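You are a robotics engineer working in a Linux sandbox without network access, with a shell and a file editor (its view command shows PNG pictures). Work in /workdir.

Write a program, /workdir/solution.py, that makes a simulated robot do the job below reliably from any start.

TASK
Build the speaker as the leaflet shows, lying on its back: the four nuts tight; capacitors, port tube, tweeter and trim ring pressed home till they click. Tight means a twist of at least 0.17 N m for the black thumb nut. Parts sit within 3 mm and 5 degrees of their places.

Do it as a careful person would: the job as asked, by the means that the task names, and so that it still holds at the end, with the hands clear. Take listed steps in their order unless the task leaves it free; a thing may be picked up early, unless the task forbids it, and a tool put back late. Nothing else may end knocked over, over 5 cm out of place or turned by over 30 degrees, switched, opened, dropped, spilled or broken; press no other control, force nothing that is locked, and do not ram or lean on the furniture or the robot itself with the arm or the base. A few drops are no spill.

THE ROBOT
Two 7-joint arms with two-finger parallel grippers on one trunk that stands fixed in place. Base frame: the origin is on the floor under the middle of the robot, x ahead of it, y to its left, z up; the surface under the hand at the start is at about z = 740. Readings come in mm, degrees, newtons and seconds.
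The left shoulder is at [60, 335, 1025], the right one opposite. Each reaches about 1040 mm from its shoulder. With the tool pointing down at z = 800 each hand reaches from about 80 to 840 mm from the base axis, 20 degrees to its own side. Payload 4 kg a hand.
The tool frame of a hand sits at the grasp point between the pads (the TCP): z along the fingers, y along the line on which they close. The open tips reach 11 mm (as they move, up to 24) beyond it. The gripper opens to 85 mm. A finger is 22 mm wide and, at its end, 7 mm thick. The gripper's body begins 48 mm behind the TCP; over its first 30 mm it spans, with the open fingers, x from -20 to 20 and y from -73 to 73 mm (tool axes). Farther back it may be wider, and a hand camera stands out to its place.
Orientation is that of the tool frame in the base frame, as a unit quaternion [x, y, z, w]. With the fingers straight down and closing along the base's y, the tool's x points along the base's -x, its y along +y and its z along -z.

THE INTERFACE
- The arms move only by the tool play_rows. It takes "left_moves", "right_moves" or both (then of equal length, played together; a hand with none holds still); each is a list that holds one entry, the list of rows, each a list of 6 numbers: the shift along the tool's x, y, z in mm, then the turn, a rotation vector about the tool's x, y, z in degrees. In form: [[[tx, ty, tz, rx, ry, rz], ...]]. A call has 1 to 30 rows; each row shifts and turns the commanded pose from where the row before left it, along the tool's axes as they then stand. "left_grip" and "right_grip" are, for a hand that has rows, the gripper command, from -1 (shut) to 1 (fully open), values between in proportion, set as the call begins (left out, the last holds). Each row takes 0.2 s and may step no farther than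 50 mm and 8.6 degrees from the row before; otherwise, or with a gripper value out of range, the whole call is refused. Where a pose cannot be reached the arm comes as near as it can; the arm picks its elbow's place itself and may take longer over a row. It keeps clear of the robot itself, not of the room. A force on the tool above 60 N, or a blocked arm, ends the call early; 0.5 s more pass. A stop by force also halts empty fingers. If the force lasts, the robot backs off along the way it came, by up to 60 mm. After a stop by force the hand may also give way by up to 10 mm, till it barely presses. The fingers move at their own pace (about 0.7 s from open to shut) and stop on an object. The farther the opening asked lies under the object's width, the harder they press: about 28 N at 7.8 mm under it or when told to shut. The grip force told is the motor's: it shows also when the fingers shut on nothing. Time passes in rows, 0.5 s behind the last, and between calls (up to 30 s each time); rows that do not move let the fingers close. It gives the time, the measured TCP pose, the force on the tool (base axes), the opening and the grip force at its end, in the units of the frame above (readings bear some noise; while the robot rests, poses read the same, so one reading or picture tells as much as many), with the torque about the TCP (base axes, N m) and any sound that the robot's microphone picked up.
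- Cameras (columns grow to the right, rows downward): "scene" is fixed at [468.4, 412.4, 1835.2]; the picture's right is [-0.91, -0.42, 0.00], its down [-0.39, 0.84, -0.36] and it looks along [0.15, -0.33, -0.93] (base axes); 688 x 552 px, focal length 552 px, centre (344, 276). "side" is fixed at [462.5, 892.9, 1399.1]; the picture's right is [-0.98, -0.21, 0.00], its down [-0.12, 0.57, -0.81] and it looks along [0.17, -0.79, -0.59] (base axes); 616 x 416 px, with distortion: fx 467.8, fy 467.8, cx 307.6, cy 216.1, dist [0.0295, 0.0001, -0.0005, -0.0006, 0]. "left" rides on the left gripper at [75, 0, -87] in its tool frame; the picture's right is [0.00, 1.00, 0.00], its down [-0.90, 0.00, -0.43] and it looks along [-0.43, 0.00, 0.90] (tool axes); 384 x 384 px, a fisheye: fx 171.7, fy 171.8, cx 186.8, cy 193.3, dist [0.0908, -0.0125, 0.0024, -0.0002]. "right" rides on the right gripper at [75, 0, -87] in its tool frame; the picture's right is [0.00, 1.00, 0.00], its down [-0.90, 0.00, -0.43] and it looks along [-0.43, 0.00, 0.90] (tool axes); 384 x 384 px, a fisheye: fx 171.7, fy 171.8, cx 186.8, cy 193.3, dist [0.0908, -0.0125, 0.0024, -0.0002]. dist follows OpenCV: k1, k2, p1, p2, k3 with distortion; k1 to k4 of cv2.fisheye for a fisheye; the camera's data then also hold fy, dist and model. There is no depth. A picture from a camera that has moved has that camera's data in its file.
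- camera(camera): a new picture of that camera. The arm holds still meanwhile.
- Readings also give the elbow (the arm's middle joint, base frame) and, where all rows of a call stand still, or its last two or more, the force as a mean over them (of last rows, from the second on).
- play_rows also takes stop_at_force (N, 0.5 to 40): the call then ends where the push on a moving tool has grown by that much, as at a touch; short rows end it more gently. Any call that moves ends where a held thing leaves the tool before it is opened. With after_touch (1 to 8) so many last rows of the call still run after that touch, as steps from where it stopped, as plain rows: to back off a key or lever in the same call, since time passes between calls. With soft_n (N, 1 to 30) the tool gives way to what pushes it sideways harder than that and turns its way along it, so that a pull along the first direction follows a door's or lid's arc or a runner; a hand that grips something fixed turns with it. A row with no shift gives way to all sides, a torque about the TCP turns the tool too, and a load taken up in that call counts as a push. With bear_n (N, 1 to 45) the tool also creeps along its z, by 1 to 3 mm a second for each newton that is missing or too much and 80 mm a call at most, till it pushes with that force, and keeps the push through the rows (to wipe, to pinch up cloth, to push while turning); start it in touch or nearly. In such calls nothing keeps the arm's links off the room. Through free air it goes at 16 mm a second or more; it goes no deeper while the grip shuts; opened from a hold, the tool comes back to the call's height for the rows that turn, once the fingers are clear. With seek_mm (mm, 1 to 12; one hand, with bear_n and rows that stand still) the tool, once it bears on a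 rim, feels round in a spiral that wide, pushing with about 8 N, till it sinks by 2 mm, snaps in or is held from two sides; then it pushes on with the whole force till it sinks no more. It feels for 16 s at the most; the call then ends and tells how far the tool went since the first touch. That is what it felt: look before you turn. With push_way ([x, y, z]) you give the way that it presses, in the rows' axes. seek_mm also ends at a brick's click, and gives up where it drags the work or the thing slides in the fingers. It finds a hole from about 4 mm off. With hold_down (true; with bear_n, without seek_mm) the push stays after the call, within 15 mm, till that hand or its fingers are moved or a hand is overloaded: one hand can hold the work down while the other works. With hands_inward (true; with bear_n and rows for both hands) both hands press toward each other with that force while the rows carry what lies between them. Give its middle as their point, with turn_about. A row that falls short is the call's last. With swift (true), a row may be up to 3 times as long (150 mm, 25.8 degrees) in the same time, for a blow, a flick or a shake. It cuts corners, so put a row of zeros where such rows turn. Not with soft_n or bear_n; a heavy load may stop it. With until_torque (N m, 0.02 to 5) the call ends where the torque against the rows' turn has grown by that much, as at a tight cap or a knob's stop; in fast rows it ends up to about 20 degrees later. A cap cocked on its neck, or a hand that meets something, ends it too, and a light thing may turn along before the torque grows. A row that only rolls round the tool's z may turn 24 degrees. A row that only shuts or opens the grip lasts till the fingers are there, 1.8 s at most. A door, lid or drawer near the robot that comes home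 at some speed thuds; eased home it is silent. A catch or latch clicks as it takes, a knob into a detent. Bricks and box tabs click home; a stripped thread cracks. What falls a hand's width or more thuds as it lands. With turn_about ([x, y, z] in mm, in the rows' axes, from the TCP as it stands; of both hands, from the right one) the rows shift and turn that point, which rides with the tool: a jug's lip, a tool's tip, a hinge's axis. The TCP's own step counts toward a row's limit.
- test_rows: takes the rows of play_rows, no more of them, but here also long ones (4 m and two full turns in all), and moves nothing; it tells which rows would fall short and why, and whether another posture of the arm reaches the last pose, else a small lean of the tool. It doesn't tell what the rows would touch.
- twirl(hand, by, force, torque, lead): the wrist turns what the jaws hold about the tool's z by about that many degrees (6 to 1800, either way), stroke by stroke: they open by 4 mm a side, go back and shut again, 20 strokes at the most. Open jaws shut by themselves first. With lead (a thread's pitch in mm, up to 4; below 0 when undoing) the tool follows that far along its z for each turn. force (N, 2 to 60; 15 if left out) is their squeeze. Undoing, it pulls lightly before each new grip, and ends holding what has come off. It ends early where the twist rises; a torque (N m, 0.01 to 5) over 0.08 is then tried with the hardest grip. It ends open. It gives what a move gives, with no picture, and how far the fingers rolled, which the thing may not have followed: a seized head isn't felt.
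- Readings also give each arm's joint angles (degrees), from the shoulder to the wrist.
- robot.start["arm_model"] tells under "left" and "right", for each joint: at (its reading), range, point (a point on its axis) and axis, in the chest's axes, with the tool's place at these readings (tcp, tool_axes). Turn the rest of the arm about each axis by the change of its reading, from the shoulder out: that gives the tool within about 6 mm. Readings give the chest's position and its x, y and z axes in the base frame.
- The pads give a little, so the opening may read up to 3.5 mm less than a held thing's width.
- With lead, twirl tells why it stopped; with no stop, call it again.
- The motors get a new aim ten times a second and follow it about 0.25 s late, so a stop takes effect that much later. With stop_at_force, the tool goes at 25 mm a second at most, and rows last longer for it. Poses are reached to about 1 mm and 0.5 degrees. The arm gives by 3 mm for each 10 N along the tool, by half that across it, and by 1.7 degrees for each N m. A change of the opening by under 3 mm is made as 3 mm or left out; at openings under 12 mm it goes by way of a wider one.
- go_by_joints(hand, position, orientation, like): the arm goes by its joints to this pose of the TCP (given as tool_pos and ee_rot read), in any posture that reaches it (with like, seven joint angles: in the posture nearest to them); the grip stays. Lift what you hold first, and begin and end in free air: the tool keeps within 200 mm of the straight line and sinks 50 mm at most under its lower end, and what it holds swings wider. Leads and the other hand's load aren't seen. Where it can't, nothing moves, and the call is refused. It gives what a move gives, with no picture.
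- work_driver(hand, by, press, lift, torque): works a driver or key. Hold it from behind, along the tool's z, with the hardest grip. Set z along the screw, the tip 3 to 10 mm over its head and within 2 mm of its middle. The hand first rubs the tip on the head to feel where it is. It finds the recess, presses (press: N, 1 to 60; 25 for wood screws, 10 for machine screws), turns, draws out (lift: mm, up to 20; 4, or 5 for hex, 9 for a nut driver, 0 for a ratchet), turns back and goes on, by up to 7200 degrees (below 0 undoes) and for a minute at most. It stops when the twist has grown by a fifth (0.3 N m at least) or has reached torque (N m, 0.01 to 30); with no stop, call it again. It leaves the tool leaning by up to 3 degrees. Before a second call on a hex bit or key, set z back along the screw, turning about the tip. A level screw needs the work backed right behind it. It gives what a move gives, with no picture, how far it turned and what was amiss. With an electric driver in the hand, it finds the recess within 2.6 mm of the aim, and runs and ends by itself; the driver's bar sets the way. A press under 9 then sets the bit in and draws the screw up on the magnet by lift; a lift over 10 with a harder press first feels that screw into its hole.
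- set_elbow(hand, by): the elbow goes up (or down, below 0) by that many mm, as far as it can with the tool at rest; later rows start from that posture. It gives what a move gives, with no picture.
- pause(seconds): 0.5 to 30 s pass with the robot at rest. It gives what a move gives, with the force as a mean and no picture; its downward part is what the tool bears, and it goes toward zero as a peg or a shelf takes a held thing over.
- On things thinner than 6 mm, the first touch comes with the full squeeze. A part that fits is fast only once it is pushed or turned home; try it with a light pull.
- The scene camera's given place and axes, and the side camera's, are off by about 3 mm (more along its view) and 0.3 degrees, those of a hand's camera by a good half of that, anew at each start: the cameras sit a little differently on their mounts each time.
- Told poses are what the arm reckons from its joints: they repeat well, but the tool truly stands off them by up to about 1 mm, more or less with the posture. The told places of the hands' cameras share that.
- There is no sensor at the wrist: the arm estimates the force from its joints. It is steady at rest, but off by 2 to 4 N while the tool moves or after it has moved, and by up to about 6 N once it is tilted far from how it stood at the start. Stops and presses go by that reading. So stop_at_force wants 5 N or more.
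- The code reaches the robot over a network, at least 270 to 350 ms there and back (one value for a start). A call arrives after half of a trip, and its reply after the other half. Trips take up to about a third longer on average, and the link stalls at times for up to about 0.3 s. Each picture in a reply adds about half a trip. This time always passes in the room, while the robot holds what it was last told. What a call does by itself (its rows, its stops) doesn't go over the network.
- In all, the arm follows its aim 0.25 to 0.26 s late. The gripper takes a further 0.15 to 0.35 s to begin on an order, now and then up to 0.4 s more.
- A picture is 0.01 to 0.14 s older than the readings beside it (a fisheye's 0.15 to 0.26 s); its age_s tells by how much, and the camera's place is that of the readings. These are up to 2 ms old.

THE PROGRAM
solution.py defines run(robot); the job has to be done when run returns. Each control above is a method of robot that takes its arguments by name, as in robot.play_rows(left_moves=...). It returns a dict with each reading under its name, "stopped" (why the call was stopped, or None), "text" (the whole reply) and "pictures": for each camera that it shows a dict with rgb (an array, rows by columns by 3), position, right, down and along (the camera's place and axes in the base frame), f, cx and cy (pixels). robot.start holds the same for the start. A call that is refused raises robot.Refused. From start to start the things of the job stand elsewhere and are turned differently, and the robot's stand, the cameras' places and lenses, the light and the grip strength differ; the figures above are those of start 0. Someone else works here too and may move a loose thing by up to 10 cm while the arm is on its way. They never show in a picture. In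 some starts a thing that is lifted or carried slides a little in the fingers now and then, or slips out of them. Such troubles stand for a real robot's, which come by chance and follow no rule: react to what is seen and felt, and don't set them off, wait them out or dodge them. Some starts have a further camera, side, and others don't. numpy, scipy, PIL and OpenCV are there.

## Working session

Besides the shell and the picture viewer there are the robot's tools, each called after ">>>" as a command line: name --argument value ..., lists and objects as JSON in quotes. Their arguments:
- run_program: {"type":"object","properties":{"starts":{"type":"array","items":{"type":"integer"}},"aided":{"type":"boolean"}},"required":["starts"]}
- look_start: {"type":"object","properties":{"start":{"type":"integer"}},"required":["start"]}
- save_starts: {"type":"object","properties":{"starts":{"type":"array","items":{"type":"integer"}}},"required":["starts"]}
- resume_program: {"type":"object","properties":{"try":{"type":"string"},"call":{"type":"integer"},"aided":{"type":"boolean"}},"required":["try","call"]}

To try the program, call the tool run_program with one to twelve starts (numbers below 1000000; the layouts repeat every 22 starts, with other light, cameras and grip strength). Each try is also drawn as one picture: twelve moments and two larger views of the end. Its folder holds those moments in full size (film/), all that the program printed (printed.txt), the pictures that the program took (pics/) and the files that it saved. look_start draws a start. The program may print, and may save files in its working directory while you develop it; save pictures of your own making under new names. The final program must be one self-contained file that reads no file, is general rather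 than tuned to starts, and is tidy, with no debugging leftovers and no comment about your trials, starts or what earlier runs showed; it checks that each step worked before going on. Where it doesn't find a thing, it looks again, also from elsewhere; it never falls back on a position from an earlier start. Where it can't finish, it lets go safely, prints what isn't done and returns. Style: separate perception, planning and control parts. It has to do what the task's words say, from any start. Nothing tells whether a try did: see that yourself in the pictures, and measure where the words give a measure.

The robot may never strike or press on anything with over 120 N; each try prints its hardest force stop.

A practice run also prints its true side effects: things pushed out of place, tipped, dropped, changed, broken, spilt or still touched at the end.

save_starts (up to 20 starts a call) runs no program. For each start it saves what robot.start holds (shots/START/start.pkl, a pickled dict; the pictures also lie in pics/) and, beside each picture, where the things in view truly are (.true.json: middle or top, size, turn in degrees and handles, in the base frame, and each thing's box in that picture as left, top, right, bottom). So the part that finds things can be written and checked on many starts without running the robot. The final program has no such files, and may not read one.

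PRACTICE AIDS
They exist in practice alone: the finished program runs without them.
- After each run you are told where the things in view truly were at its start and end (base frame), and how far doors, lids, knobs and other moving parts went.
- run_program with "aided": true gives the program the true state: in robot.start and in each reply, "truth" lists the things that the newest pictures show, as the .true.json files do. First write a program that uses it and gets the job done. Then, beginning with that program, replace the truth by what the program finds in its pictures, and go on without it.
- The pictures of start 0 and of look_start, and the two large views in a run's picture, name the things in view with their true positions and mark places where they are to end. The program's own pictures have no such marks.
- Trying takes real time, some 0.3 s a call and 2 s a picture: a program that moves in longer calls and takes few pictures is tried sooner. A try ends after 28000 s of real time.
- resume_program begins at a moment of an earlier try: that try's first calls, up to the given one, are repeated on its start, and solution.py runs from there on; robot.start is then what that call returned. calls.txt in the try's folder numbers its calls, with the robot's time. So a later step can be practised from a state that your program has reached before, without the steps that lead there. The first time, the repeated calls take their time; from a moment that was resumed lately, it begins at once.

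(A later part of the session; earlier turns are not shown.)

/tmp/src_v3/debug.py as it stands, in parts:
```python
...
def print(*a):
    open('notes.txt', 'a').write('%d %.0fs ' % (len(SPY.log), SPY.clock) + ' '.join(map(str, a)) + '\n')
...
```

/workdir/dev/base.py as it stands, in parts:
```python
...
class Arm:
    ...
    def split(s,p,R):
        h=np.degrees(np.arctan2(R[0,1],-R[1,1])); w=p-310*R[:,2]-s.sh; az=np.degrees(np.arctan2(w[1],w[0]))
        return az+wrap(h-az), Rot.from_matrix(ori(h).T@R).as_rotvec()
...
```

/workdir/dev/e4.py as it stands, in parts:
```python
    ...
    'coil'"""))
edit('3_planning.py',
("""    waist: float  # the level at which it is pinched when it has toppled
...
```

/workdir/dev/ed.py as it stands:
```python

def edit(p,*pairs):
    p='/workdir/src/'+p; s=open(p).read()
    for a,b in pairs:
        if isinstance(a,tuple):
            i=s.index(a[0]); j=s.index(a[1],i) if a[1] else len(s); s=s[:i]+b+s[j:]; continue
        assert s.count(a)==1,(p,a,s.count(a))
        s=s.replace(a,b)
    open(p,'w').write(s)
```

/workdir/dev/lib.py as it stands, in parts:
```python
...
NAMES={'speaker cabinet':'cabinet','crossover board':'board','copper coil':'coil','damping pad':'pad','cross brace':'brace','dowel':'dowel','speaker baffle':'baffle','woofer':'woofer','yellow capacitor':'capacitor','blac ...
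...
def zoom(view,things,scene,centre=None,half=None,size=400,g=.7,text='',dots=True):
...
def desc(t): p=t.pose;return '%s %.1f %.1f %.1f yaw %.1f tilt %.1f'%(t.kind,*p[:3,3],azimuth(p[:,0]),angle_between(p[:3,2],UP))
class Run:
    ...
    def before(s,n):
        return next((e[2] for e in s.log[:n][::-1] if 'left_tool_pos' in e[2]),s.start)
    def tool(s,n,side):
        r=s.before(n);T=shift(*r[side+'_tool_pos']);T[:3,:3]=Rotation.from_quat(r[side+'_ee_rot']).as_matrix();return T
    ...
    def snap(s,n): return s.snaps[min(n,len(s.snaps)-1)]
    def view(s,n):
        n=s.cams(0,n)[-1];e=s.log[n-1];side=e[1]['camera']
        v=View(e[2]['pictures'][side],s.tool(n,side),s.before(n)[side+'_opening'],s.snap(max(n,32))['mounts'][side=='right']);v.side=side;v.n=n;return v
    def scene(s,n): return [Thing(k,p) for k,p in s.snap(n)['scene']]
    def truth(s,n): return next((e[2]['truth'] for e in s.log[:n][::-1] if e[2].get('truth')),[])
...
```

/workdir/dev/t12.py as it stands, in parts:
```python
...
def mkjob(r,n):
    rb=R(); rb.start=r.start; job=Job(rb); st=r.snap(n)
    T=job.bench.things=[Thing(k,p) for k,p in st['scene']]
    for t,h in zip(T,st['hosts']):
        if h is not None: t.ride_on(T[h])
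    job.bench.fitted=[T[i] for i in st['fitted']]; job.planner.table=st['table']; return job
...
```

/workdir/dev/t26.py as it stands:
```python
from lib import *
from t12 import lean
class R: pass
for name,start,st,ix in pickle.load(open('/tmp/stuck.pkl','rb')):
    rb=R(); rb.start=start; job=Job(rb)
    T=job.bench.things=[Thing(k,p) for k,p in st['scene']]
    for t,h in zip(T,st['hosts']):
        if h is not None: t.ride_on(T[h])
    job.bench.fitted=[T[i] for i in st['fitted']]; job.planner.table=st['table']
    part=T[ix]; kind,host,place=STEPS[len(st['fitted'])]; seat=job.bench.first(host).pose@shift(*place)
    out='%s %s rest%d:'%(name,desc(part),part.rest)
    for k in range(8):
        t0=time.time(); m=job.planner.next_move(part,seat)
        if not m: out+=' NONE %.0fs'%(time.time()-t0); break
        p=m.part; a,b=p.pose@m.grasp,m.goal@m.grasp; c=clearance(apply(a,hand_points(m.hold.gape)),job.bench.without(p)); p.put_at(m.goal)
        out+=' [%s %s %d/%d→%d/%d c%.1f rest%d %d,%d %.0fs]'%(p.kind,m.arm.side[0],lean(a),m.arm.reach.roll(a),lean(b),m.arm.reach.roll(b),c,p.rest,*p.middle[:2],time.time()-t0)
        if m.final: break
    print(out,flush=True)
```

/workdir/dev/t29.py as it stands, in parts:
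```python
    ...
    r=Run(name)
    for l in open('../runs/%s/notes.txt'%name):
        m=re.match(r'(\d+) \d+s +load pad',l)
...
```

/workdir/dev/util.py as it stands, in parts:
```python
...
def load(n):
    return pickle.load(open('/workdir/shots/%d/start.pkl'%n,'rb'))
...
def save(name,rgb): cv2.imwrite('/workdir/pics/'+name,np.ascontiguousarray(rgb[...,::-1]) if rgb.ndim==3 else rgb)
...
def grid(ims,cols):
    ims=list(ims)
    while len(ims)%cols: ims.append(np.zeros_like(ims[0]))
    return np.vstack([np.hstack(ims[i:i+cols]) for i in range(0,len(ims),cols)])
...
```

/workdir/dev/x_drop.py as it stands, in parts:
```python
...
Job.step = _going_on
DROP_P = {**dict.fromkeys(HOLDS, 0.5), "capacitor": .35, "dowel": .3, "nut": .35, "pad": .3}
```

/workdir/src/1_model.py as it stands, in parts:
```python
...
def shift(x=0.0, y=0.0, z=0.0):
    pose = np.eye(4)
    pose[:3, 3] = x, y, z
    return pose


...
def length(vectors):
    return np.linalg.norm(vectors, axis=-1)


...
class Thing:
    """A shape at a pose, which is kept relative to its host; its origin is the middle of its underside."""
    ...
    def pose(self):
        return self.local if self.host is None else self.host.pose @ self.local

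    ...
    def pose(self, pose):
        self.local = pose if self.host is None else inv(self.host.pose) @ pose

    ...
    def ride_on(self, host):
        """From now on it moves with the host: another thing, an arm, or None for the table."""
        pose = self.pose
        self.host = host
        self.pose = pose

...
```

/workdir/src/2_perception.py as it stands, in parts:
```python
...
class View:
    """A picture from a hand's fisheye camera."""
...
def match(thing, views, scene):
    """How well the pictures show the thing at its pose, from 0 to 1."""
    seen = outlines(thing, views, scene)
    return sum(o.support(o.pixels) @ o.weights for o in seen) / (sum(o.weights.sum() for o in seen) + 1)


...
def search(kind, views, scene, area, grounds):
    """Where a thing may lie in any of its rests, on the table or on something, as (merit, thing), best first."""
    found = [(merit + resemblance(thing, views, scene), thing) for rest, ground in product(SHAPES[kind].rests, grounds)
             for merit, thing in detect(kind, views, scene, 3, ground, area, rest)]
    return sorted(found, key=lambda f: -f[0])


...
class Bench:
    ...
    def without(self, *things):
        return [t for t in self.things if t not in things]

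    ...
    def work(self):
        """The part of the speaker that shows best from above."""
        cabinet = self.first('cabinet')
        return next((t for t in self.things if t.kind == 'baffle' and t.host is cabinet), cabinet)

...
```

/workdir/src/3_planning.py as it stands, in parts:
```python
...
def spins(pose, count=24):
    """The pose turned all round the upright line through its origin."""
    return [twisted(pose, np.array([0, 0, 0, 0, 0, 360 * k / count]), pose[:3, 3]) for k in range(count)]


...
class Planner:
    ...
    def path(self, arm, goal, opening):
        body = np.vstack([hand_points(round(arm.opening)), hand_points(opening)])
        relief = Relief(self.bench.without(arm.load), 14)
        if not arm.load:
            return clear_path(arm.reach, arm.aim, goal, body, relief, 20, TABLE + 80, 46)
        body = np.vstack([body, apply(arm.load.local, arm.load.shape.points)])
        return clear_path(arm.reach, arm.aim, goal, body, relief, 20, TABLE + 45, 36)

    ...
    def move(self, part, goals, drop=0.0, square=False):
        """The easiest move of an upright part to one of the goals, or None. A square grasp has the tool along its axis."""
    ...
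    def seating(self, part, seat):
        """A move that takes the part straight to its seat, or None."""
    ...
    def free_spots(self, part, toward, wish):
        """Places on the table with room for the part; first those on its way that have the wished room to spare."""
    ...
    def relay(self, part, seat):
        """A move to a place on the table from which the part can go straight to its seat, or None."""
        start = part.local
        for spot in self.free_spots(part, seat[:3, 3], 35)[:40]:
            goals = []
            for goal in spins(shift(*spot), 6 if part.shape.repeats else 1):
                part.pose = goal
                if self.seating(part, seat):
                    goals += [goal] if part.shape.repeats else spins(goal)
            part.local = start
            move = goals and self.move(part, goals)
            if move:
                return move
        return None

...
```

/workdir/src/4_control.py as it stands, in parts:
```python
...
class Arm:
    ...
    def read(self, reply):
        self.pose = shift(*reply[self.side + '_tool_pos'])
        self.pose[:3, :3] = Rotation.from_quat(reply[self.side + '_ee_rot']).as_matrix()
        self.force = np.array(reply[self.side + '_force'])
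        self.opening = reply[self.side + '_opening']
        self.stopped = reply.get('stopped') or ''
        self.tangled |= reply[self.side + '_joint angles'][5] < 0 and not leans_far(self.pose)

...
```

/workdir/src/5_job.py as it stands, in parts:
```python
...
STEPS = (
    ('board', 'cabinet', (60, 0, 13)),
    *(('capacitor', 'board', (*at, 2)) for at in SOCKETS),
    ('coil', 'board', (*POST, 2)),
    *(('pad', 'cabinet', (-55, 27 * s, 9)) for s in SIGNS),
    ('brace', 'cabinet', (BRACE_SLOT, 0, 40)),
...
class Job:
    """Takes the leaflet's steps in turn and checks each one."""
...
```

```bash
cd /workdir/dev; export OMP_NUM_THREADS=1; cat > t31.py <<'E'
from t12 import *
r=Run('022_start63');job=mkjob(r,683);P=job.planner;b=job.bench
part=[t for t in b.things if t.kind=='nut' and t not in b.fitted][0];seat=b.work.pose@shift(*STEPS[15][2])
print([desc(t) for t in b.things if t.kind in('capacitor','holder','ring')])
spots=P.free_spots(part,seat[:3,3],35);print(len(spots));start=part.pose;out=[];t0=time.time()
for k,s in enumerate(spots[:160]):
    part.pose=shift(*s);a=bool(P.seating(part,seat));part.pose=start
    out.append('%d,%d%s%s'%(s[0],s[1],'S'*a,'M'*bool(P.move(part,spins(shift(*s))))))
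print(*out[:60],time.time()-t0);print([(k,o) for k,o in enumerate(out) if 'SM' in o])
pickle.dump(pickle.load(open('/tmp/stuck.pkl','rb'))+[('022_63',r.start,r.snap(683),b.things.index(part))],open('/tmp/stuck2.pkl','wb'))
E
python3 t31.py | cut -c1-900
```

```text
['ring 801.8 -175.0 740.0 yaw 0.0 tilt 0.0', 'holder 536.4 -203.0 740.0 yaw 89.5 tilt 0.0', 'capacitor 621.1 -109.4 748.0 yaw -59.0 tilt 90.0', 'capacitor 673.7 -23.9 755.4 yaw -90.3 tilt 0.1']
179
555,240M 580,240M 555,215M 605,240M 630,240M 655,240M 580,215M 780,-10 780,15 780,40 780,-35 605,215M 680,240M 555,265M 630,215M 780,65M 780,-60 805,15M 805,40M 705,240M 655,215M 805,-10M 780,90M 805,65M 805,-35M 805,90M 680,215M 780,115M 805,115M 805,-60M 730,240M 705,215M 830,15M 830,40M 605,265M 580,265M 780,140M 830,-10M 830,65M 630,265M 680,-160SM 705,-135SM 655,265M 830,90M 830,-35M 555,190M 730,215M 680,265M 830,115M 830,-60M 705,265M 730,265M 680,-135SM 755,215M 755,265M 755,240M 655,-185SM 680,-185SM 630,-185SM 855,115M 49.11751627922058
[(40, '680,-160SM'), (41, '705,-135SM'), (52, '680,-135SM'), (56, '655,-185SM'), (57, '680,-185SM'), (58, '630,-185SM'), (60, '605,-185SM'), (61, '655,-210SM'), (62, '680,-210SM'), (65, '630,-210SM'), (68, '705,-160SM'), (69, '605,-210SM'), (72, '655,-160SM'), (79, '680,-110SM'), (81, '655,-235SM'), (82, '680,-235SM'), (83, '630,-235SM'), (84, '705,-235SM'), (86, '605,-160SM'), (87, '605,-235SM'), (89, '705,-210SM'), (90, '705,-110SM'), (91, '705,-185SM'), (96, '730,-110SM'), (97, '580,-135SM'), (99, '655,-260SM'), (100, '680,-260SM'), (101, '630,-260SM'), (102, '705,-260SM'), (103, '605,-260SM'), (106, '630,-160SM'), (108, '730,-260SM'), (109, '580,-160SM'), (117, '655,-285SM'), (118, '680,-285SM'), (119, '630,-285SM'), (120, '705,-285SM'), (121, '605,-285SM'), (123, '580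,-185SM'), (126, '730,-285SM'), (133, '755,-285SM'), (137, '655,-310SM'), (138, '580,-210SM'), (139, '680,-310SM'), (
```

```bash
cd /workdir/dev; export OMP_NUM_THREADS=1; python3 - <<'E'
from ed import edit
edit('3_planning.py',
("""        start = part.local
        for spot in self.free_spots(part, seat[:3, 3], 35)[:40]:
""","""        start, spots = part.local, self.free_spots(part, seat[:3, 3], 35)
        if not (spots and self.move(part, [goal for spot in spots[::8] for goal in spins(shift(*spot), 4)])):
            return None
        for spot in spots:
"""))
E
cp /tmp/stuck2.pkl /tmp/stuck.pkl; python3 t26.py | cut -c1-260
```

```text
017_start17 port 893.3 351.0 754.2 yaw -105.5 tilt 83.0 rest1: [woofer l 18/6→18/-9 c20.0 rest0 805,40 2s] [port l -32/-87→50/-11 c9.7 rest0 780,240 1s] [port l 10/-8→10/-39 c20.0 rest0 599,-42 0s]
017_start20 capacitor 886.0 -261.5 748.0 yaw 87.8 tilt 90.0 rest1: [ring r 18/-8→18/-18 c8.7 rest0 830,-59 4s] [capacitor r 30/-10→30/25 c12.4 rest1 830,-209 3s] [capacitor l 50/-33→-40/-106 c6.8 rest0 555,-84 0s] [capacitor r 10/-29→10/-27 c10.0 rest0 634,-41
017_start21 nut 564.5 417.5 754.5 yaw -179.9 tilt 177.1 rest2: [nut l 70/87→-20/70 c5.9 rest1 555,390 4s] [nut l -30/-76→60/39 c5.5 rest0 655,-185 1s] [nut r 0/0→0/54 c14.1 rest0 562,-64 0s]
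017_start23 capacitor 589.8 -306.8 740.0 yaw 0.0 tilt 0.0 rest0: [pad r 6/82→6/46 c14.2 rest0 680,-159 7s] [capacitor r 0/-3→0/-5 c20.0 rest0 624,-33 0s]
017_start36 capacitor 860.7 -214.5 748.0 yaw 28.9 tilt 90.0 rest1: [ring r 18/-11→18/-20 c9.5 rest0 830,-34 4s] [capacitor r 30/24→30/-59 c10.6 rest1 655,-160 3s] [capacitor r -20/-39→70/1 c9.4 rest0 855,-135 1s] [capacitor r 18/1→18/-41 c20.0 rest0 675,0 0s]
017_start24 nut 546.9 453.1 754.0 yaw 180.0 tilt 180.0 rest2: [nut l 60/95→-30/60 c11.8 rest1 555,440 4s] [nut l -30/-82→60/58 c5.5 rest0 655,-185 1s] [nut r 0/0→0/67 c14.1 rest0 605,-110 1s] [nut l 0/-20→0/62 c9.5 rest0 653,192 0s]
022_63 nut 538.3 217.6 740.0 yaw 0.0 tilt 0.0 rest0: [nut r 10/-36→10/63 c14.0 rest0 680,-160 2s] [nut r 0/0→0/66 c10.0 rest0 711,-70 0s]
```

```bash
cd /workdir/dev; export OMP_NUM_THREADS=1; cat > mkcases.py <<'E'
# collects every search (views of look_round, scene, truth) of the given runs into /tmp/cases
from lib import *
import re,os
os.makedirs('/tmp/cases',exist_ok=True)
for name in sys.argv[1:]:
    name=name.split('/')[-1]
    if not os.path.exists('../runs/%s/log.pkl'%name): continue
    r=Run(name);L=open('../runs/%s/notes.txt'%name).read().split('\n')
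    for i,l in enumerate(L):
        m=re.match(r'(\d+) \d+s +DROP (\w+)',l) or ('SLIPPED' in l and re.match(r'(\d+) \d+s +SETBACK the (\w+) is not',L[i+1]))
        if not m: continue
        n,kind=int(m[1]),m[2]
        end=next((int(x.split()[0]) for x in L[i+2:] if re.search(r'found |cannot be found',x)),None)
        if not end: continue
        cams=r.cams(n+1,end);st=r.snap(cams[0]);ix=[k for k in r.snap(n-1)['loads'] if k is not None]
        if not ix: continue
        pics=[(c,r.log[c-1][2]['pictures'][r.log[c-1][1]['camera']],r.tool(c,r.log[c-1][1]['camera']),r.before(c)[r.log[c-1][1]['camera']+'_opening'],st['mounts'][r.log[c-1][1]['camera']=='right']) for c in cams]
        others=[Thing(k,p) for j,(k,p) in enumerate(st['scene']) if k==kind and j!=ix[0]]
        tr=[t for c in cams for t in r.truth(c) if NAMES.get(t['name'])==kind and all(length(o.middle-t['centre'])>9 for o in others)]
        tr=min(tr[::-1],key=lambda t:length((st['scene'][ix[0]][1][:3,3]-t['centre'])[:2])//10) if tr else None
        pickle.dump(dict(start=r.start,snap=st,ix=ix[0],pics=pics,true=tr),open('/tmp/cases/%s_%s_%d.pkl'%(kind,name.replace('start',''),n),'wb'))
        if kind in('dowel','pad','baffle','woofer'): print(kind,name[-2:],n,len(cams),tr and (tr['centre'],tr['tilt']),end='; ')
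    del r
E
python3 mkcases.py ../runs/022_* ../runs/017_* ../runs/019_start{44,47,52,54}; cat > cases.py <<'E'
from lib import *
class R: pass
class Case:
    def __init__(s,path):
        s.name=path.split('/')[-1][:-4];d=pickle.load(open(path,'rb'));st=d['snap'];rb=R();rb.start=d['start'];s.job=job=Job(rb)
        T=job.bench.things=[Thing(k,p) for k,p in st['scene']]
        for t,h in zip(T,st['hosts']):
            if h is not None: t.ride_on(T[h])
        job.bench.fitted=[T[i] for i in st['fitted']];job.planner.table=st['table']
        s.thing=T[d['ix']];s.scene=job.bench.without(s.thing);s.true=d['true'];s.views=[View(*p[1:]) for p in d['pics']]
        s.at=np.array(s.true['centre']) if s.true else s.thing.middle
    def close(s): return [v for v in s.views if v.eye[2]<990 and length(v.tool[:2,3]-s.at[:2])<60]
def cases(pat): return (Case(p) for p in sorted(glob.glob('/tmp/cases/%s.pkl'%pat)))
E
python3 - <<'E'
from cases import *
ims=[]
for p in ('56_282','56_625','61_190','63_381','64_211','58_461'):
    c=next(cases('dowel_022_'+p))
    ims+=[zoom(v,[],[],c.at,45,260,text=p) for v in sorted(c.views,key=lambda v:length(v.eye-c.at))[:1]+c.views[:3]]
save('a.png',grid([ims[4*j+i] for i in range(4) for j in range(6)],6))
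E
```

```text
pad 56 132 15 ([619.0, 25.0, 776.0], 45); dowel 56 282 37 ([615.0, -18.0, 764.0], 0); dowel 56 625 37 ([558.0, -41.0, 744.0], 90); dowel 56 1016 15 ([559.0, -98.0, 755.0], 0); woofer 56 1224 7 ([641.0, 118.0, 847.0], 39); woofer 56 1261 7 ([628.0, -279.0, 773.0], 0); pad 58 363 7 ([633.0, -86.0, 777.0], 90); pad 58 389 7 ([648.0, -165.0, 752.0], 0); dowel 58 461 15 ([551.0, -25.0, 744.0], 90); baffle 58 607 37 ([646.0, 288.0, 798.0], 22); pad 59 195 15 ([605.0, 28.0, 774.0], 56); dowel 59 413 15 ([542.0, -148.0, 769.0], 0); dowel 60 314 15 ([549.0, -100.0, 744.0], 90); woofer 60 581 7 ([752.0, 118.0, 783.0], 25); dowel 61 190 37 ([630.0, -101.0, 744.0], 90); dowel 62 194 15 ([550.0, -2.0, 744.0], 90); dowel 62 287 15 ([563.0, -157.0, 744.0], 90); baffle 62 375 15 ([650.0, 320.0, 786.0], 16); pad 63 179 7 ([575.0, -124.0, 757.0], 90); pad 63 264 15 ([623.0, -140.0, 752.0], 0); dowel 63 381 15 ([690.0, -41.0, 764.0], 0); baffle 63 601 7 ([654.0, 316.0, 760.0], 0); woofer 63 1212 7 ([776.0, 146.0, 783.0], 25); pad 64 132 7 ([597.0, -172.0, 846.0], 2); dowel 64 211 37 ([631.0, -23.0, 771.0], 0); baffle 64 673 7 ([657.0, 296.0, 760.0], 0); pad 65 206 7 ([650.0, -188.0, 752.0], 180); dowel 65 284 15 ([589.0, -151.0, 744.0], 90); dowel 65 358 15 ([528.0, -128.0, 744.0], 90); baffle 65 451 37 ([643.0, 261.0, 799.0], 22); pad 17 251 7 ([596.0, -265.0, 752.0], 0); dowel 17 370 21 ([545.0, -170.0, 769.0], 0); dowel 17 440 15 ([541.0, -204.0, 769.0], 0); dowel 21 226 7 ([540.0, -175.0, 758.0], 90); baffle 21 305 7 ([642.0, 329.0, 760.0], 0); pad 24 194 7 ([598.0, -278.0, 752.0], 0); dowel 24 304 15 ([551.0, -148.0, 751.0], 57); pad 25 176 7 ([591.0, -121.0, 752.0], 0); dowel 25 285 15 ([531.0, -161.0, 769.0], 0); baffle 25 363 7 ([637.0, 344.0, 760.0], 0); 
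```

View /workdir/pics/a.png

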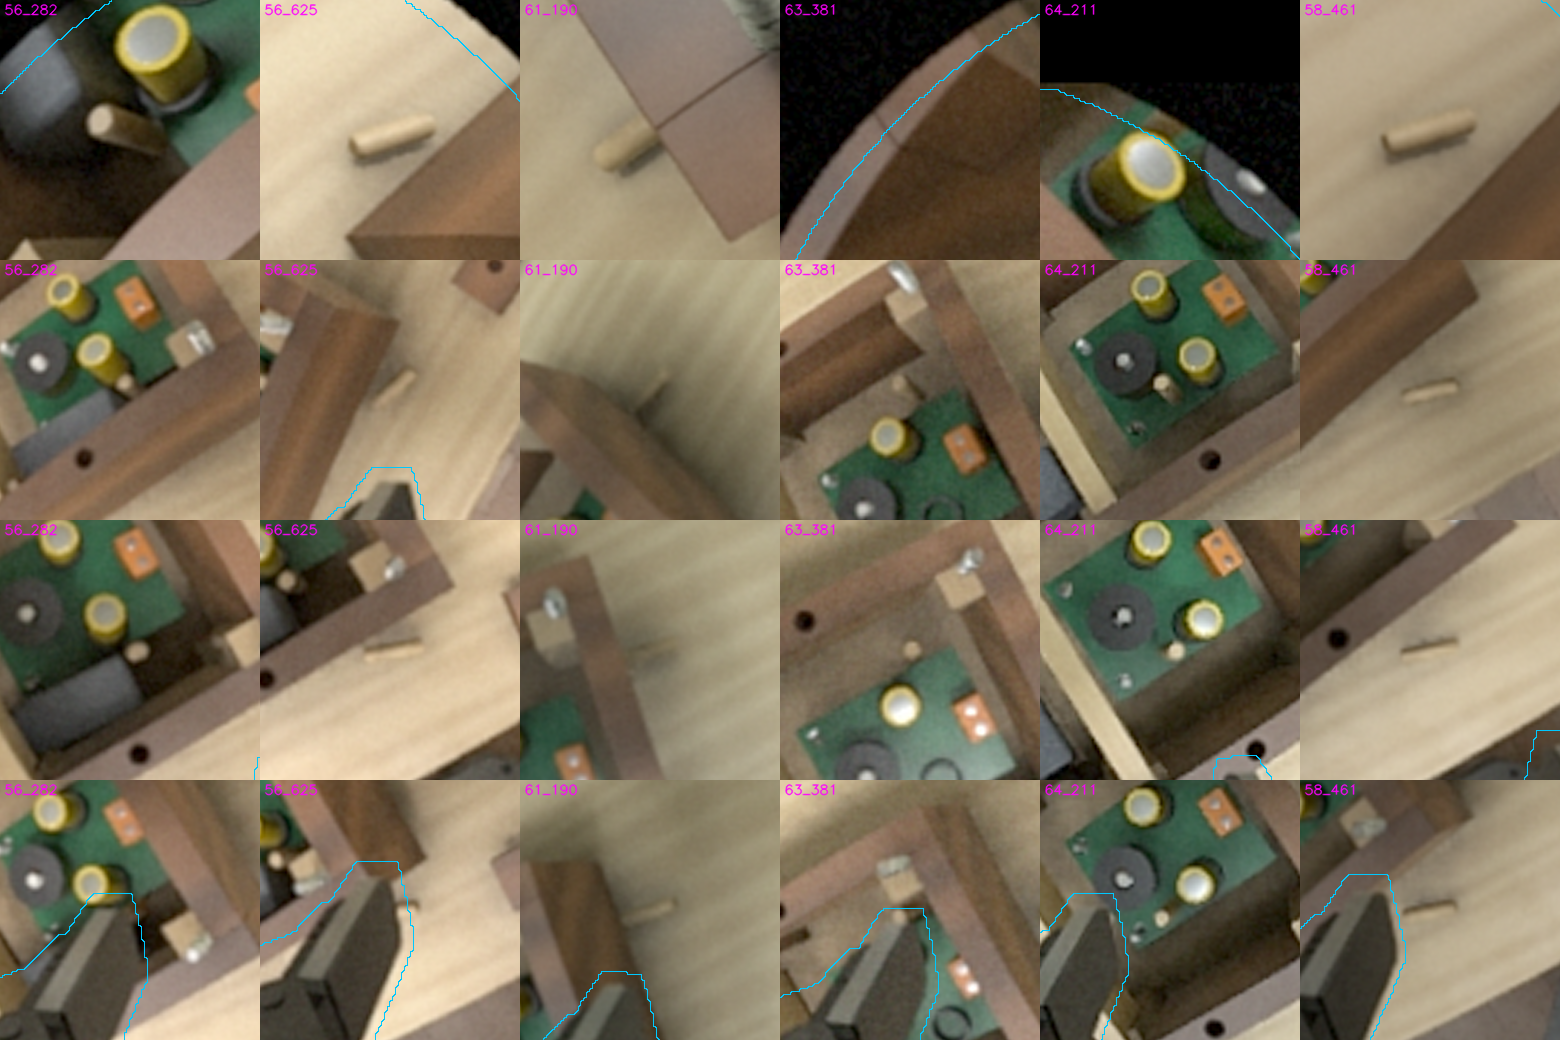

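```bash
cd /workdir; wc -l src/*.py; cat dev/build.sh; cat src/5_job.py
```

```text
  370 src/1_model.py
  511 src/2_perception.py
  487 src/3_planning.py
  164 src/4_control.py
  440 src/5_job.py
   60 src/debug.py
 2032 total
#!/bin/bash
# build.sh final | [FAST=1] build.sh "RESUME expr (try, call, [steps])" [extra file]
cd /workdir; cat src/[1-5]_*.py > solution.py
if [ "$1" != final ]; then cat src/debug.py >> solution.py; echo "RESUME = ${1:-None}; FAST = ${FAST:-0}" >> solution.py; [ -n "$2" ] && cat $2 >> solution.py; else sed -i '/# DEV$/d' solution.py; fi
python3 -c "import ast;ast.parse(open('solution.py').read())"
# ======================================================================================
# The job
# ======================================================================================

STEPS = (
    ('board', 'cabinet', (60, 0, 13)),
    *(('capacitor', 'board', (*at, 2)) for at in SOCKETS),
    ('coil', 'board', (*POST, 2)),
    *(('pad', 'cabinet', (-55, 27 * s, 9)) for s in SIGNS),
    ('brace', 'cabinet', (BRACE_SLOT, 0, 40)),
    *(('dowel', 'cabinet', (*at, 55)) for at in DOWEL_HOLES),
    ('baffle', 'cabinet', (0, 0, 75)),
    *(('nut', 'baffle', (*at, 12)) for at in STUDS),
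    ('tweeter', 'baffle', (*TWEETER_HOLE, -11)),
    ('port', 'baffle', (*PORT_HOLE, -33)),
    ('woofer', 'baffle', (*WOOFER_HOLE, -32.5)),
    ('ring', 'baffle', (*WOOFER_HOLE, 12)),
)
CLICKING = ('capacitor', 'tweeter', 'port', 'ring')
PRESS_FORCES = (28, 34, 40, 45)
NUT_PITCH, NUT_TORQUE = 1.0, 0.28
SLIDE = 7  # a part may have slid nearly this far down the fingers unseen
TOLERANCE = 2.5
LIKELY, CERTAIN = 0.45, 0.8
WHIMS = (0, 0, 60, -60, 30, 110, -110, -30, 0, 60)  # one for each attempt at a step


class Job:
    """Takes the leaflet's steps in turn and checks each one."""

    def __init__(self, robot):
        self.arms = [Arm(robot, 'left'), Arm(robot, 'right')]
        self.bench = Bench()
        self.planner = Planner(self.arms, self.bench)
        self.lost = []

    @property
    def clicked(self):
        return any(arm.clicked for arm in self.arms)

    # ---- moving about

    def cross(self, arm, goal, opening=None):
        """Goes to a pose over everything in between. A hand that leans far is set upright while it turns."""
        width, ends = round(arm.opening if opening is None else opening), (arm.aim, goal)
        if arm.tangled or (any(map(leans_far, ends)) and length(turn_of(inv(goal) @ arm.aim)) > 15):
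            here, there = (self.planner.aloft(arm, pose) for pose in ends)
            arm.follow(self.planner.path(arm, here, width), settle=2, opening=opening)
            if arm.tangled:
                arm.untangle([there, here, arm.reach.home])
            arm.go(there)
        arm.go_along(self.planner.path(arm, goal, width), opening)

    def park(self, arm):
        if not arm.parked:
            self.cross(arm, arm.reach.home)
            arm.parked = True

    def travel(self, arm, goal, opening=None):
        """Goes to a pose with the other arm out of the way."""
        self.park(next(other for other in self.arms if other is not arm))
        arm.parked = False
        self.cross(arm, goal, opening)

    def look_from(self, eye):
        arm, tool = self.planner.viewpoint(eye, [arm for arm in self.arms if not arm.load])
        self.travel(arm, tool, 85)
        return arm.look()

    # ---- finding things

    def overview(self, arm):
        """Pictures of the arm's own half of the table."""
        views, side = [], arm.reach.outward
        for x, y, z, heading, lean in ((690, 470, 980, -90, 0), (760, 300, 960, 0, 20), (600, 330, 980, 0, 0)):
            self.travel(arm, shift(x, y * side, z) @ pointing(heading * side, lean), 85)
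            views.append(arm.look())
        return views

    def look_over_table(self):
        return [self.look_from(eye) for eye in table_grid(((600, 900), (-420, 500)), 220, TABLE + 260).reshape(-1, 3)]

    def look_round(self, spot):
        return [self.look_from([*apply(turn(z=angle), [70, 0, 0])[:2] + spot[:2], TABLE + 260]) for angle in (180, 60, -60)]

    def look_closely(self, arm, spot, height):
        views = []
        for tool in self.planner.circle(arm, spot, height):
            self.travel(arm, tool, 85)
            views.append(arm.look())
        return views

    def calibrate(self, arm):
        cabinet = self.bench.first('cabinet')
        views = self.look_closely(arm, cabinet.middle, TABLE + 145)
        calibrate_mount(cabinet, views, [])
        settle_way_round(cabinet, views, [])
        mount = calibrate_mount(cabinet, views, [])
        print('  calibrated', round(match(cabinet, views, []), 2))  # DEV
        if match(cabinet, views, []) < PLAIN:
            raise Setback('the cabinet is not found')
        arm.mount = mount

    def survey(self):
        """Finds the cabinet and all the parts."""
        seen = [self.overview(arm) for arm in self.arms]
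        views = seen[0] + seen[1]
        self.bench.things = [cabinet for _, cabinet in detect('cabinet', views, [], 1, lambda _: TABLE)]
        for arm, own in zip(self.arms, seen):
            self.calibrate(arm)
            for view in own:
                view.set_mount(arm.mount)
        missing = self.bench.take_stock(views) and self.bench.take_stock(self.look_over_table())
        if missing:
            raise Setback('not found: ' + ', '.join(missing))
        self.planner.mark_table()

    def inspect(self, guess, haunts, scene):
        """Looks closely at how a thing lies near a guessed place: (merit, thing)."""
        arm = min((arm for arm in self.arms if not arm.load), key=lambda arm: length(guess.middle - arm.reach.shoulder))
        views = self.look_closely(arm, guess.middle, guess.points[:, 2].max() + 25 + guess.shape.size / 2)
        return examine(guess, haunts, views, scene)

    def hunt(self, thing, views, scene):
        """Looks closely at the places where the views suggest the thing; gives the best find, or None.

        A place counts for less each time that the thing was missed there."""
        finds = []
        for guess in guesses(thing, views, scene):
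            merit, found = self.inspect(guess, thing.haunts, scene)
            if merit > LIKELY and not found.clashes(scene, 6):
                finds.append((merit - 0.1 * thing.misses_at(found.middle), found))
            if finds and finds[-1][0] > CERTAIN:
                break
        return max(finds, key=lambda find: find[0])[1] if finds else None

    def locate(self, thing):
        """Finds a thing again that has been moved or has fallen."""
        bench = self.bench
        whole = thing is bench.work
        riders = [bench.first('cabinet'), *bench.fitted] if whole else [t for t in bench.things if t.host is thing]
        scene, views = bench.without(thing, *riders), self.look_round(thing.middle)
        found = self.hunt(thing, views, scene) or self.hunt(thing, views + self.look_over_table(), scene)
        if not found:
            raise Setback(f'the {thing.kind} cannot be found')
        print('  found', thing.kind, found.middle.round(), round(found.tilt), 'was', thing.middle.round())  # DEV
        if whole:
            bench.move_work(found.pose)
        else:
            thing.put_at(found.pose)

    def sight_part(self, arm, part):
        """Updates the pose of a loose part from close by. A dowel hardly shows, so its holder is looked at."""
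        target = part.host if part.host is self.bench.first('holder') else part
        before = target.pose
        for aside in (0, 45):
            if aside:
                self.travel(arm, arm.reach.drawn_in(shift(z=40) @ arm.aim @ shift(-aside), 10))
            views = [arm.look()]
            quality = track(target, views, self.bench.things, 2 if target.kind == 'dowel' else 6)
            print('  sight', target.kind, round(quality, 2), (target.pose - before)[:2, 3].round(1))  # DEV
            if quality > SEEN or (quality > 0.7 * SEEN and resemblance(target, views, self.bench.without(target)) > 0.45):
                return
            target.pose = before
            if target.kind == 'dowel':
                return
        raise Lost(target)

    def sight_work(self, arm, host):
        """Updates the poses of the speaker, of the part of it that is worked on, and of what the arm holds."""
        view = arm.look()
        if arm.load:
            track_load(arm.load, view, self.bench.things, arm.pose, arm.opening)
        if not self.bench.track_work(view):
            raise Lost(self.bench.work)
        if host.kind == 'board':
            before = host.local
            if refine(host, [view], self.bench.things, leeway(0.5, 0.3, 0, 0.5)) < SEEN:
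                host.local = before
        return view

    # ---- handling parts

    def pick(self, move):
        arm, part, hold, tool = move.arm, move.part, move.hold, move.taking
        up = unit(UP - tool[2, 1] * tool[:3, 1])
        above = (part.points[:, 2].max() - apply(tool, hand_points(hold.width))[:, 2].min() + 6) * up / up[2]
        back = turn(z=heading_of(tool))[:2, 0] * -max(20, 55 * tool[2, 0])
        self.travel(arm, self.planner.raised(shift(*back, 28) @ shift(*above) @ tool, hold.gape), hold.gape)
        self.sight_part(arm, part)
        tool = move.taking
        arm.go_along(self.planner.approach(arm, shift(*above) @ tool))
        if arm.feel_down(tool, 5, 7, up) and arm.miss(tool) > 3:
            raise Setback(f'the fingers met something over the {part.kind}')
        arm.grip(0)
        if abs(arm.opening - hold.width) > 3.5:
            print('  missed', arm.opening)  # DEV
            arm.grip(hold.gape)
            raise Lost(part)
        arm.take_on(move)

    def let_go(self, arm, host):
        part = arm.unload(host)
        arm.grip(arm.move.hold.release)
        arm.rise(max(45, part.points[:, 2].max() + 35 - arm.pose[2, 3]))

    def set_down(self, arm, goal):
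        """Puts the held part down. If it has swung further than the hand can make up for, it is left to settle."""
        part, tool = arm.load, goal @ arm.move.grasp
        self.travel(arm, shift(z=40) @ tool)
        track_load(part, arm.look(), self.bench.things, arm.pose, arm.opening)
        if self.planner.can_place(arm, goal, 90):
            tool = goal @ inv(part.local)
        arm.feel_down(shift(z=-1.5) @ tool, 4)
        self.let_go(arm, None)
        part.put_at(goal)

    def make_ready(self, part, seat):
        """Frees a part, rights it and brings it within reach as need be; gives the move to its seat."""
        for _ in range(8):
            toppled, move = part.rest, self.planner.next_move(part, seat)
            if not move:
                break
            if move.final:
                return move
            print('  relay', move.part.kind, move.part.rest, move.arm.side, move.goal[:3, 3].round(), [round(np.degrees(np.arcsin((p @ move.grasp)[2, 0]))) for p in (move.part.pose, move.goal)])  # DEV
            self.pick(move)
            self.set_down(move.arm, move.goal)
            if toppled and not part.rest and part.kind in ('board', 'capacitor'):
                self.locate(part)  # The one has tipped over by itself, the other may stand on its wrong end.
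        raise Setback(f'no hand can take the {part.kind} where it lies')

    def insert(self, arm, host, goal):
        """Lowers the held part to its goal, a pose in the host's frame; True if it went as deep as expected."""
        part, hold = arm.load, HOLDS[arm.load.kind]

        def tool(height):
            return shift(z=height) @ host.pose @ goal @ inv(part.local)

        def gap():
            return part.pose[2, 3] - (host.pose @ goal)[2, 3]

        def home():
            print('  gap', round(gap(), 1), (part.pose - host.pose @ goal)[:2, 3].round(1))  # DEV
            return self.clicked or gap() < {'nut': hold.entry - 0.8, 'ring': hold.drop + SLIDE}.get(part.kind, hold.drop + 2.2)

        def sight():
            self.sight_work(arm, host)
            off_axis = part.kind == 'nut' and (length(part.local[:2, 3]) > 1.8 or part.local[2, 2] > -0.998)
            if off_axis or not self.planner.can_place(arm, host.pose @ goal, 12, hold.drop):
                raise Setback(f'the {part.kind} has shifted in the fingers')

        near = hold.entry + 13
        hover = max(near, TABLE + 90 - (host.pose @ goal)[2, 3])
        self.travel(arm, tool(hover))
        if hover > near + 20:
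            sight()
            arm.go(tool(near), 20)
        for attempt in range(3):
            sight()
            arm.feel_down(tool(hold.drop or -2))
            if not (part.shape.repeats or part.kind == 'nut' or home()):
                arm.seek(26 if part.kind == 'capacitor' else 10, 3 + attempt)
            for radius in (1.2, 1.9, 2.6):
                if home():
                    return True
                before = gap()
                arm.jiggle(radius if gap() > SLIDE else 0.6)
                if hold.entry > 2 * SLIDE - 1 and before - 1 < gap() < SLIDE:
                    return home()
            if home():
                return True
            arm.rise(near - gap())
        raise Setback(f'the {part.kind} would not go in')

    def tighten(self, arm, host):
        """Runs the held nut down its stud until the twist holds twice over."""
        arm.roll(120, NUT_PITCH)
        nut = arm.unload(host)
        if FAST: return arm.grip(32), arm.rise(45)  # DEV
        for _ in range(10):
            rolled = arm.twirl(by=1080, torque=NUT_TORQUE, lead=NUT_PITCH)
            print('  twirl', rolled, arm.stopped[:30], arm.pose[:3, 3].round(1))  # DEV
            if 'torque' in arm.stopped and rolled < 45:
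                arm.rise(45)
                return
        raise Lost(nut)

    def press(self, part, force, attempt=0):
        """Presses a part down if need be; tells how high it stands over where it should."""
        hold, plan = HOLDS[part.kind], self.planner.press(part, attempt)
        if not plan:
            raise Setback(f'no hand can press on the {part.kind}')
        arm, stance = plan[0], inv(part.pose) @ plan[1]
        self.travel(arm, shift(z=max(hold.entry, 15) + 10) @ part.pose @ stance, hold.stance)
        if part.kind != 'ring':
            self.sight_work(arm, part.host)
        elif not self.looks_seated(arm, part) and not part.misses_at(part.middle):
            raise Lost(part)
        tool = part.pose @ stance
        arm.feel_down(shift(z=-5) @ tool)
        proud = arm.pose[2, 3] - tool[2, 3]
        print('  touch', part.kind, round(proud, 1))  # DEV
        if (-TOLERANCE if part.kind in CLICKING else TOLERANCE) < proud < hold.drop + SLIDE:
            arm.bear(force)
            proud = max(arm.pose[2, 3] - tool[2, 3], 0)
            print('  pressed', (arm.pose - tool)[:3, 3].round(1), arm.clicked)  # DEV
        arm.rise(20)
        return proud

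    def looks_seated(self, arm, part):
        view, seat = self.sight_work(arm, part.host), part.local
        quality = track(part, [view], self.bench.things, 3)
        print('  seated', part.kind, round(quality, 2), (part.local - seat)[:2, 3].round(1))  # DEV
        plain = quality > PLAIN and length((part.local - seat)[:3, 3]) < 2
        if not (plain and part.kind == 'board'):
            part.local = seat
        return plain

    def lies_flat(self, part):
        """Foam is too soft to be gauged by touch, so it is looked at from all sides."""
        merit, seen = self.inspect(Thing(part.kind, part.pose), [], self.bench.without(part))
        print('  flat', round(merit, 2), (seen.middle - part.middle).round(1), round(seen.tilt))  # DEV
        return merit > LIKELY and seen.lies_at(part.pose, TOLERANCE)

    def click_home(self, part):
        """Presses a part ever harder until it has been heard to click."""
        for attempt, force in enumerate(PRESS_FORCES):
            if self.clicked:
                return
            proud = self.press(part, force, attempt)
            if not self.clicked and not -TOLERANCE < proud < SLIDE:
                raise Lost(part)
        if not self.clicked:
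            raise Lost(part, 'does not click')

    def draw_near(self):
        """Slides the speaker by its baffle to where the hands can turn every nut."""
        pull, baffle = self.planner.pull(), self.bench.work
        move = pull is not None and self.planner.move(baffle, [pull @ baffle.pose])
        if move:
            print('  pull', pull[:2, 3])  # DEV
            arm, hold = move.arm, HOLDS['baffle']
            self.travel(arm, shift(z=40) @ baffle.pose @ move.grasp, hold.gape)
            self.sight_work(arm, baffle)
            if not arm.feel_down(baffle.pose @ move.grasp, 5, 7):
                arm.grip(0)
                arm.go(pull @ arm.aim, 4)
                self.bench.move_work(pull @ baffle.pose)
                arm.grip(hold.release)
            arm.rise(60)
            self.sight_work(arm, baffle)

    def fit(self, part, host, seat, afresh):
        """Gets a part to its seat, a pose in the host's frame, fastens it there and checks it by sight or touch.

        A part that seems to lie there already is only checked, unless it is to be put in afresh."""
        nut, sure = part.kind == 'nut', False
        if nut:
            self.draw_near()
        there = part.lies_at(host.pose @ seat, HOLDS['nut'].entry if nut else 3.5)
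        if nut or afresh or not there:
            move = self.make_ready(part, host.pose @ seat)
            arm, goal = move.arm, inv(host.pose) @ move.goal
            self.pick(move)
            sure = (nut and there) or self.insert(arm, host, goal)
            (self.tighten if nut else self.let_go)(arm, host)
        part.host, part.local = host, seat
        if FAST and nut: return  # DEV
        if part.kind in CLICKING:
            self.click_home(part)
        elif part.kind == 'pad':
            if not self.lies_flat(part):
                raise Lost(part)
        elif not (sure and self.looks_seated(arm, part)) and abs(self.press(part, 8)) > TOLERANCE:
            raise Lost(part)

    # ---- keeping at it

    def recover(self):
        """Gets the hands clear and empty, and finds what was lost."""
        for arm in self.arms:
            if not arm.parked and arm.pose[2, 3] < ALOFT - 45:
                arm.rise(45)
        while self.lost:
            self.locate(self.lost[0])
            del self.lost[0]
        for arm in self.arms:
            if arm.load:
                self.set_down(arm, arm.taken_from)

    def persist(self, task):
        """Tries a task, which is told the number of the attempt, until it succeeds."""
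        for attempt, whim in enumerate(WHIMS):
            self.planner.whim = whim
            try:
                if attempt:
                    self.recover()
                return task(attempt)
            except Setback as setback:
                print('SETBACK', setback)  # DEV
                if attempt == len(WHIMS) - 1:
                    raise
                if isinstance(setback, Lost) and setback.thing not in self.lost:
                    self.lost.append(setback.thing)
                    setback.thing.blanks.append(setback.thing.middle)

    def step(self, kind, host, place):
        host, seat = self.bench.first(host), shift(*place)
        loose = [t for t in self.bench.things if t.kind == kind and t not in self.bench.fitted]
        part = (max if kind == 'nut' else min)(loose, key=lambda t: length(t.middle - host.middle))
        part.haunts += [part.pose, host.pose @ seat]
        for arm in self.arms:
            arm.clicked = False
        self.persist(lambda attempt: self.fit(part, host, seat, afresh=attempt % 2 == 0 and not self.clicked))
        self.bench.fitted.append(part)

    def withdraw(self):
        """Puts down what is still held and takes both hands away from the table."""
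        self.lost = []
        for arm in sorted(self.arms, key=lambda arm: not arm.load):
            if arm.load:
                self.set_down(arm, arm.taken_from)
            self.park(arm)


def run(robot):
    job, done = Job(robot), 0
    try:
        job.persist(lambda _: job.survey())
        for step in STEPS:
            job.step(*step)
            done += 1
        print('The speaker is built.')
    except Setback as setback:
        print(f'Stopped: {setback}. Not fitted:', ', '.join(kind for kind, _, _ in STEPS[done:]))
    try:
        job.persist(lambda _: job.withdraw())
    except Setback as setback:
        print(f'The hands are not clear: {setback}.')
```

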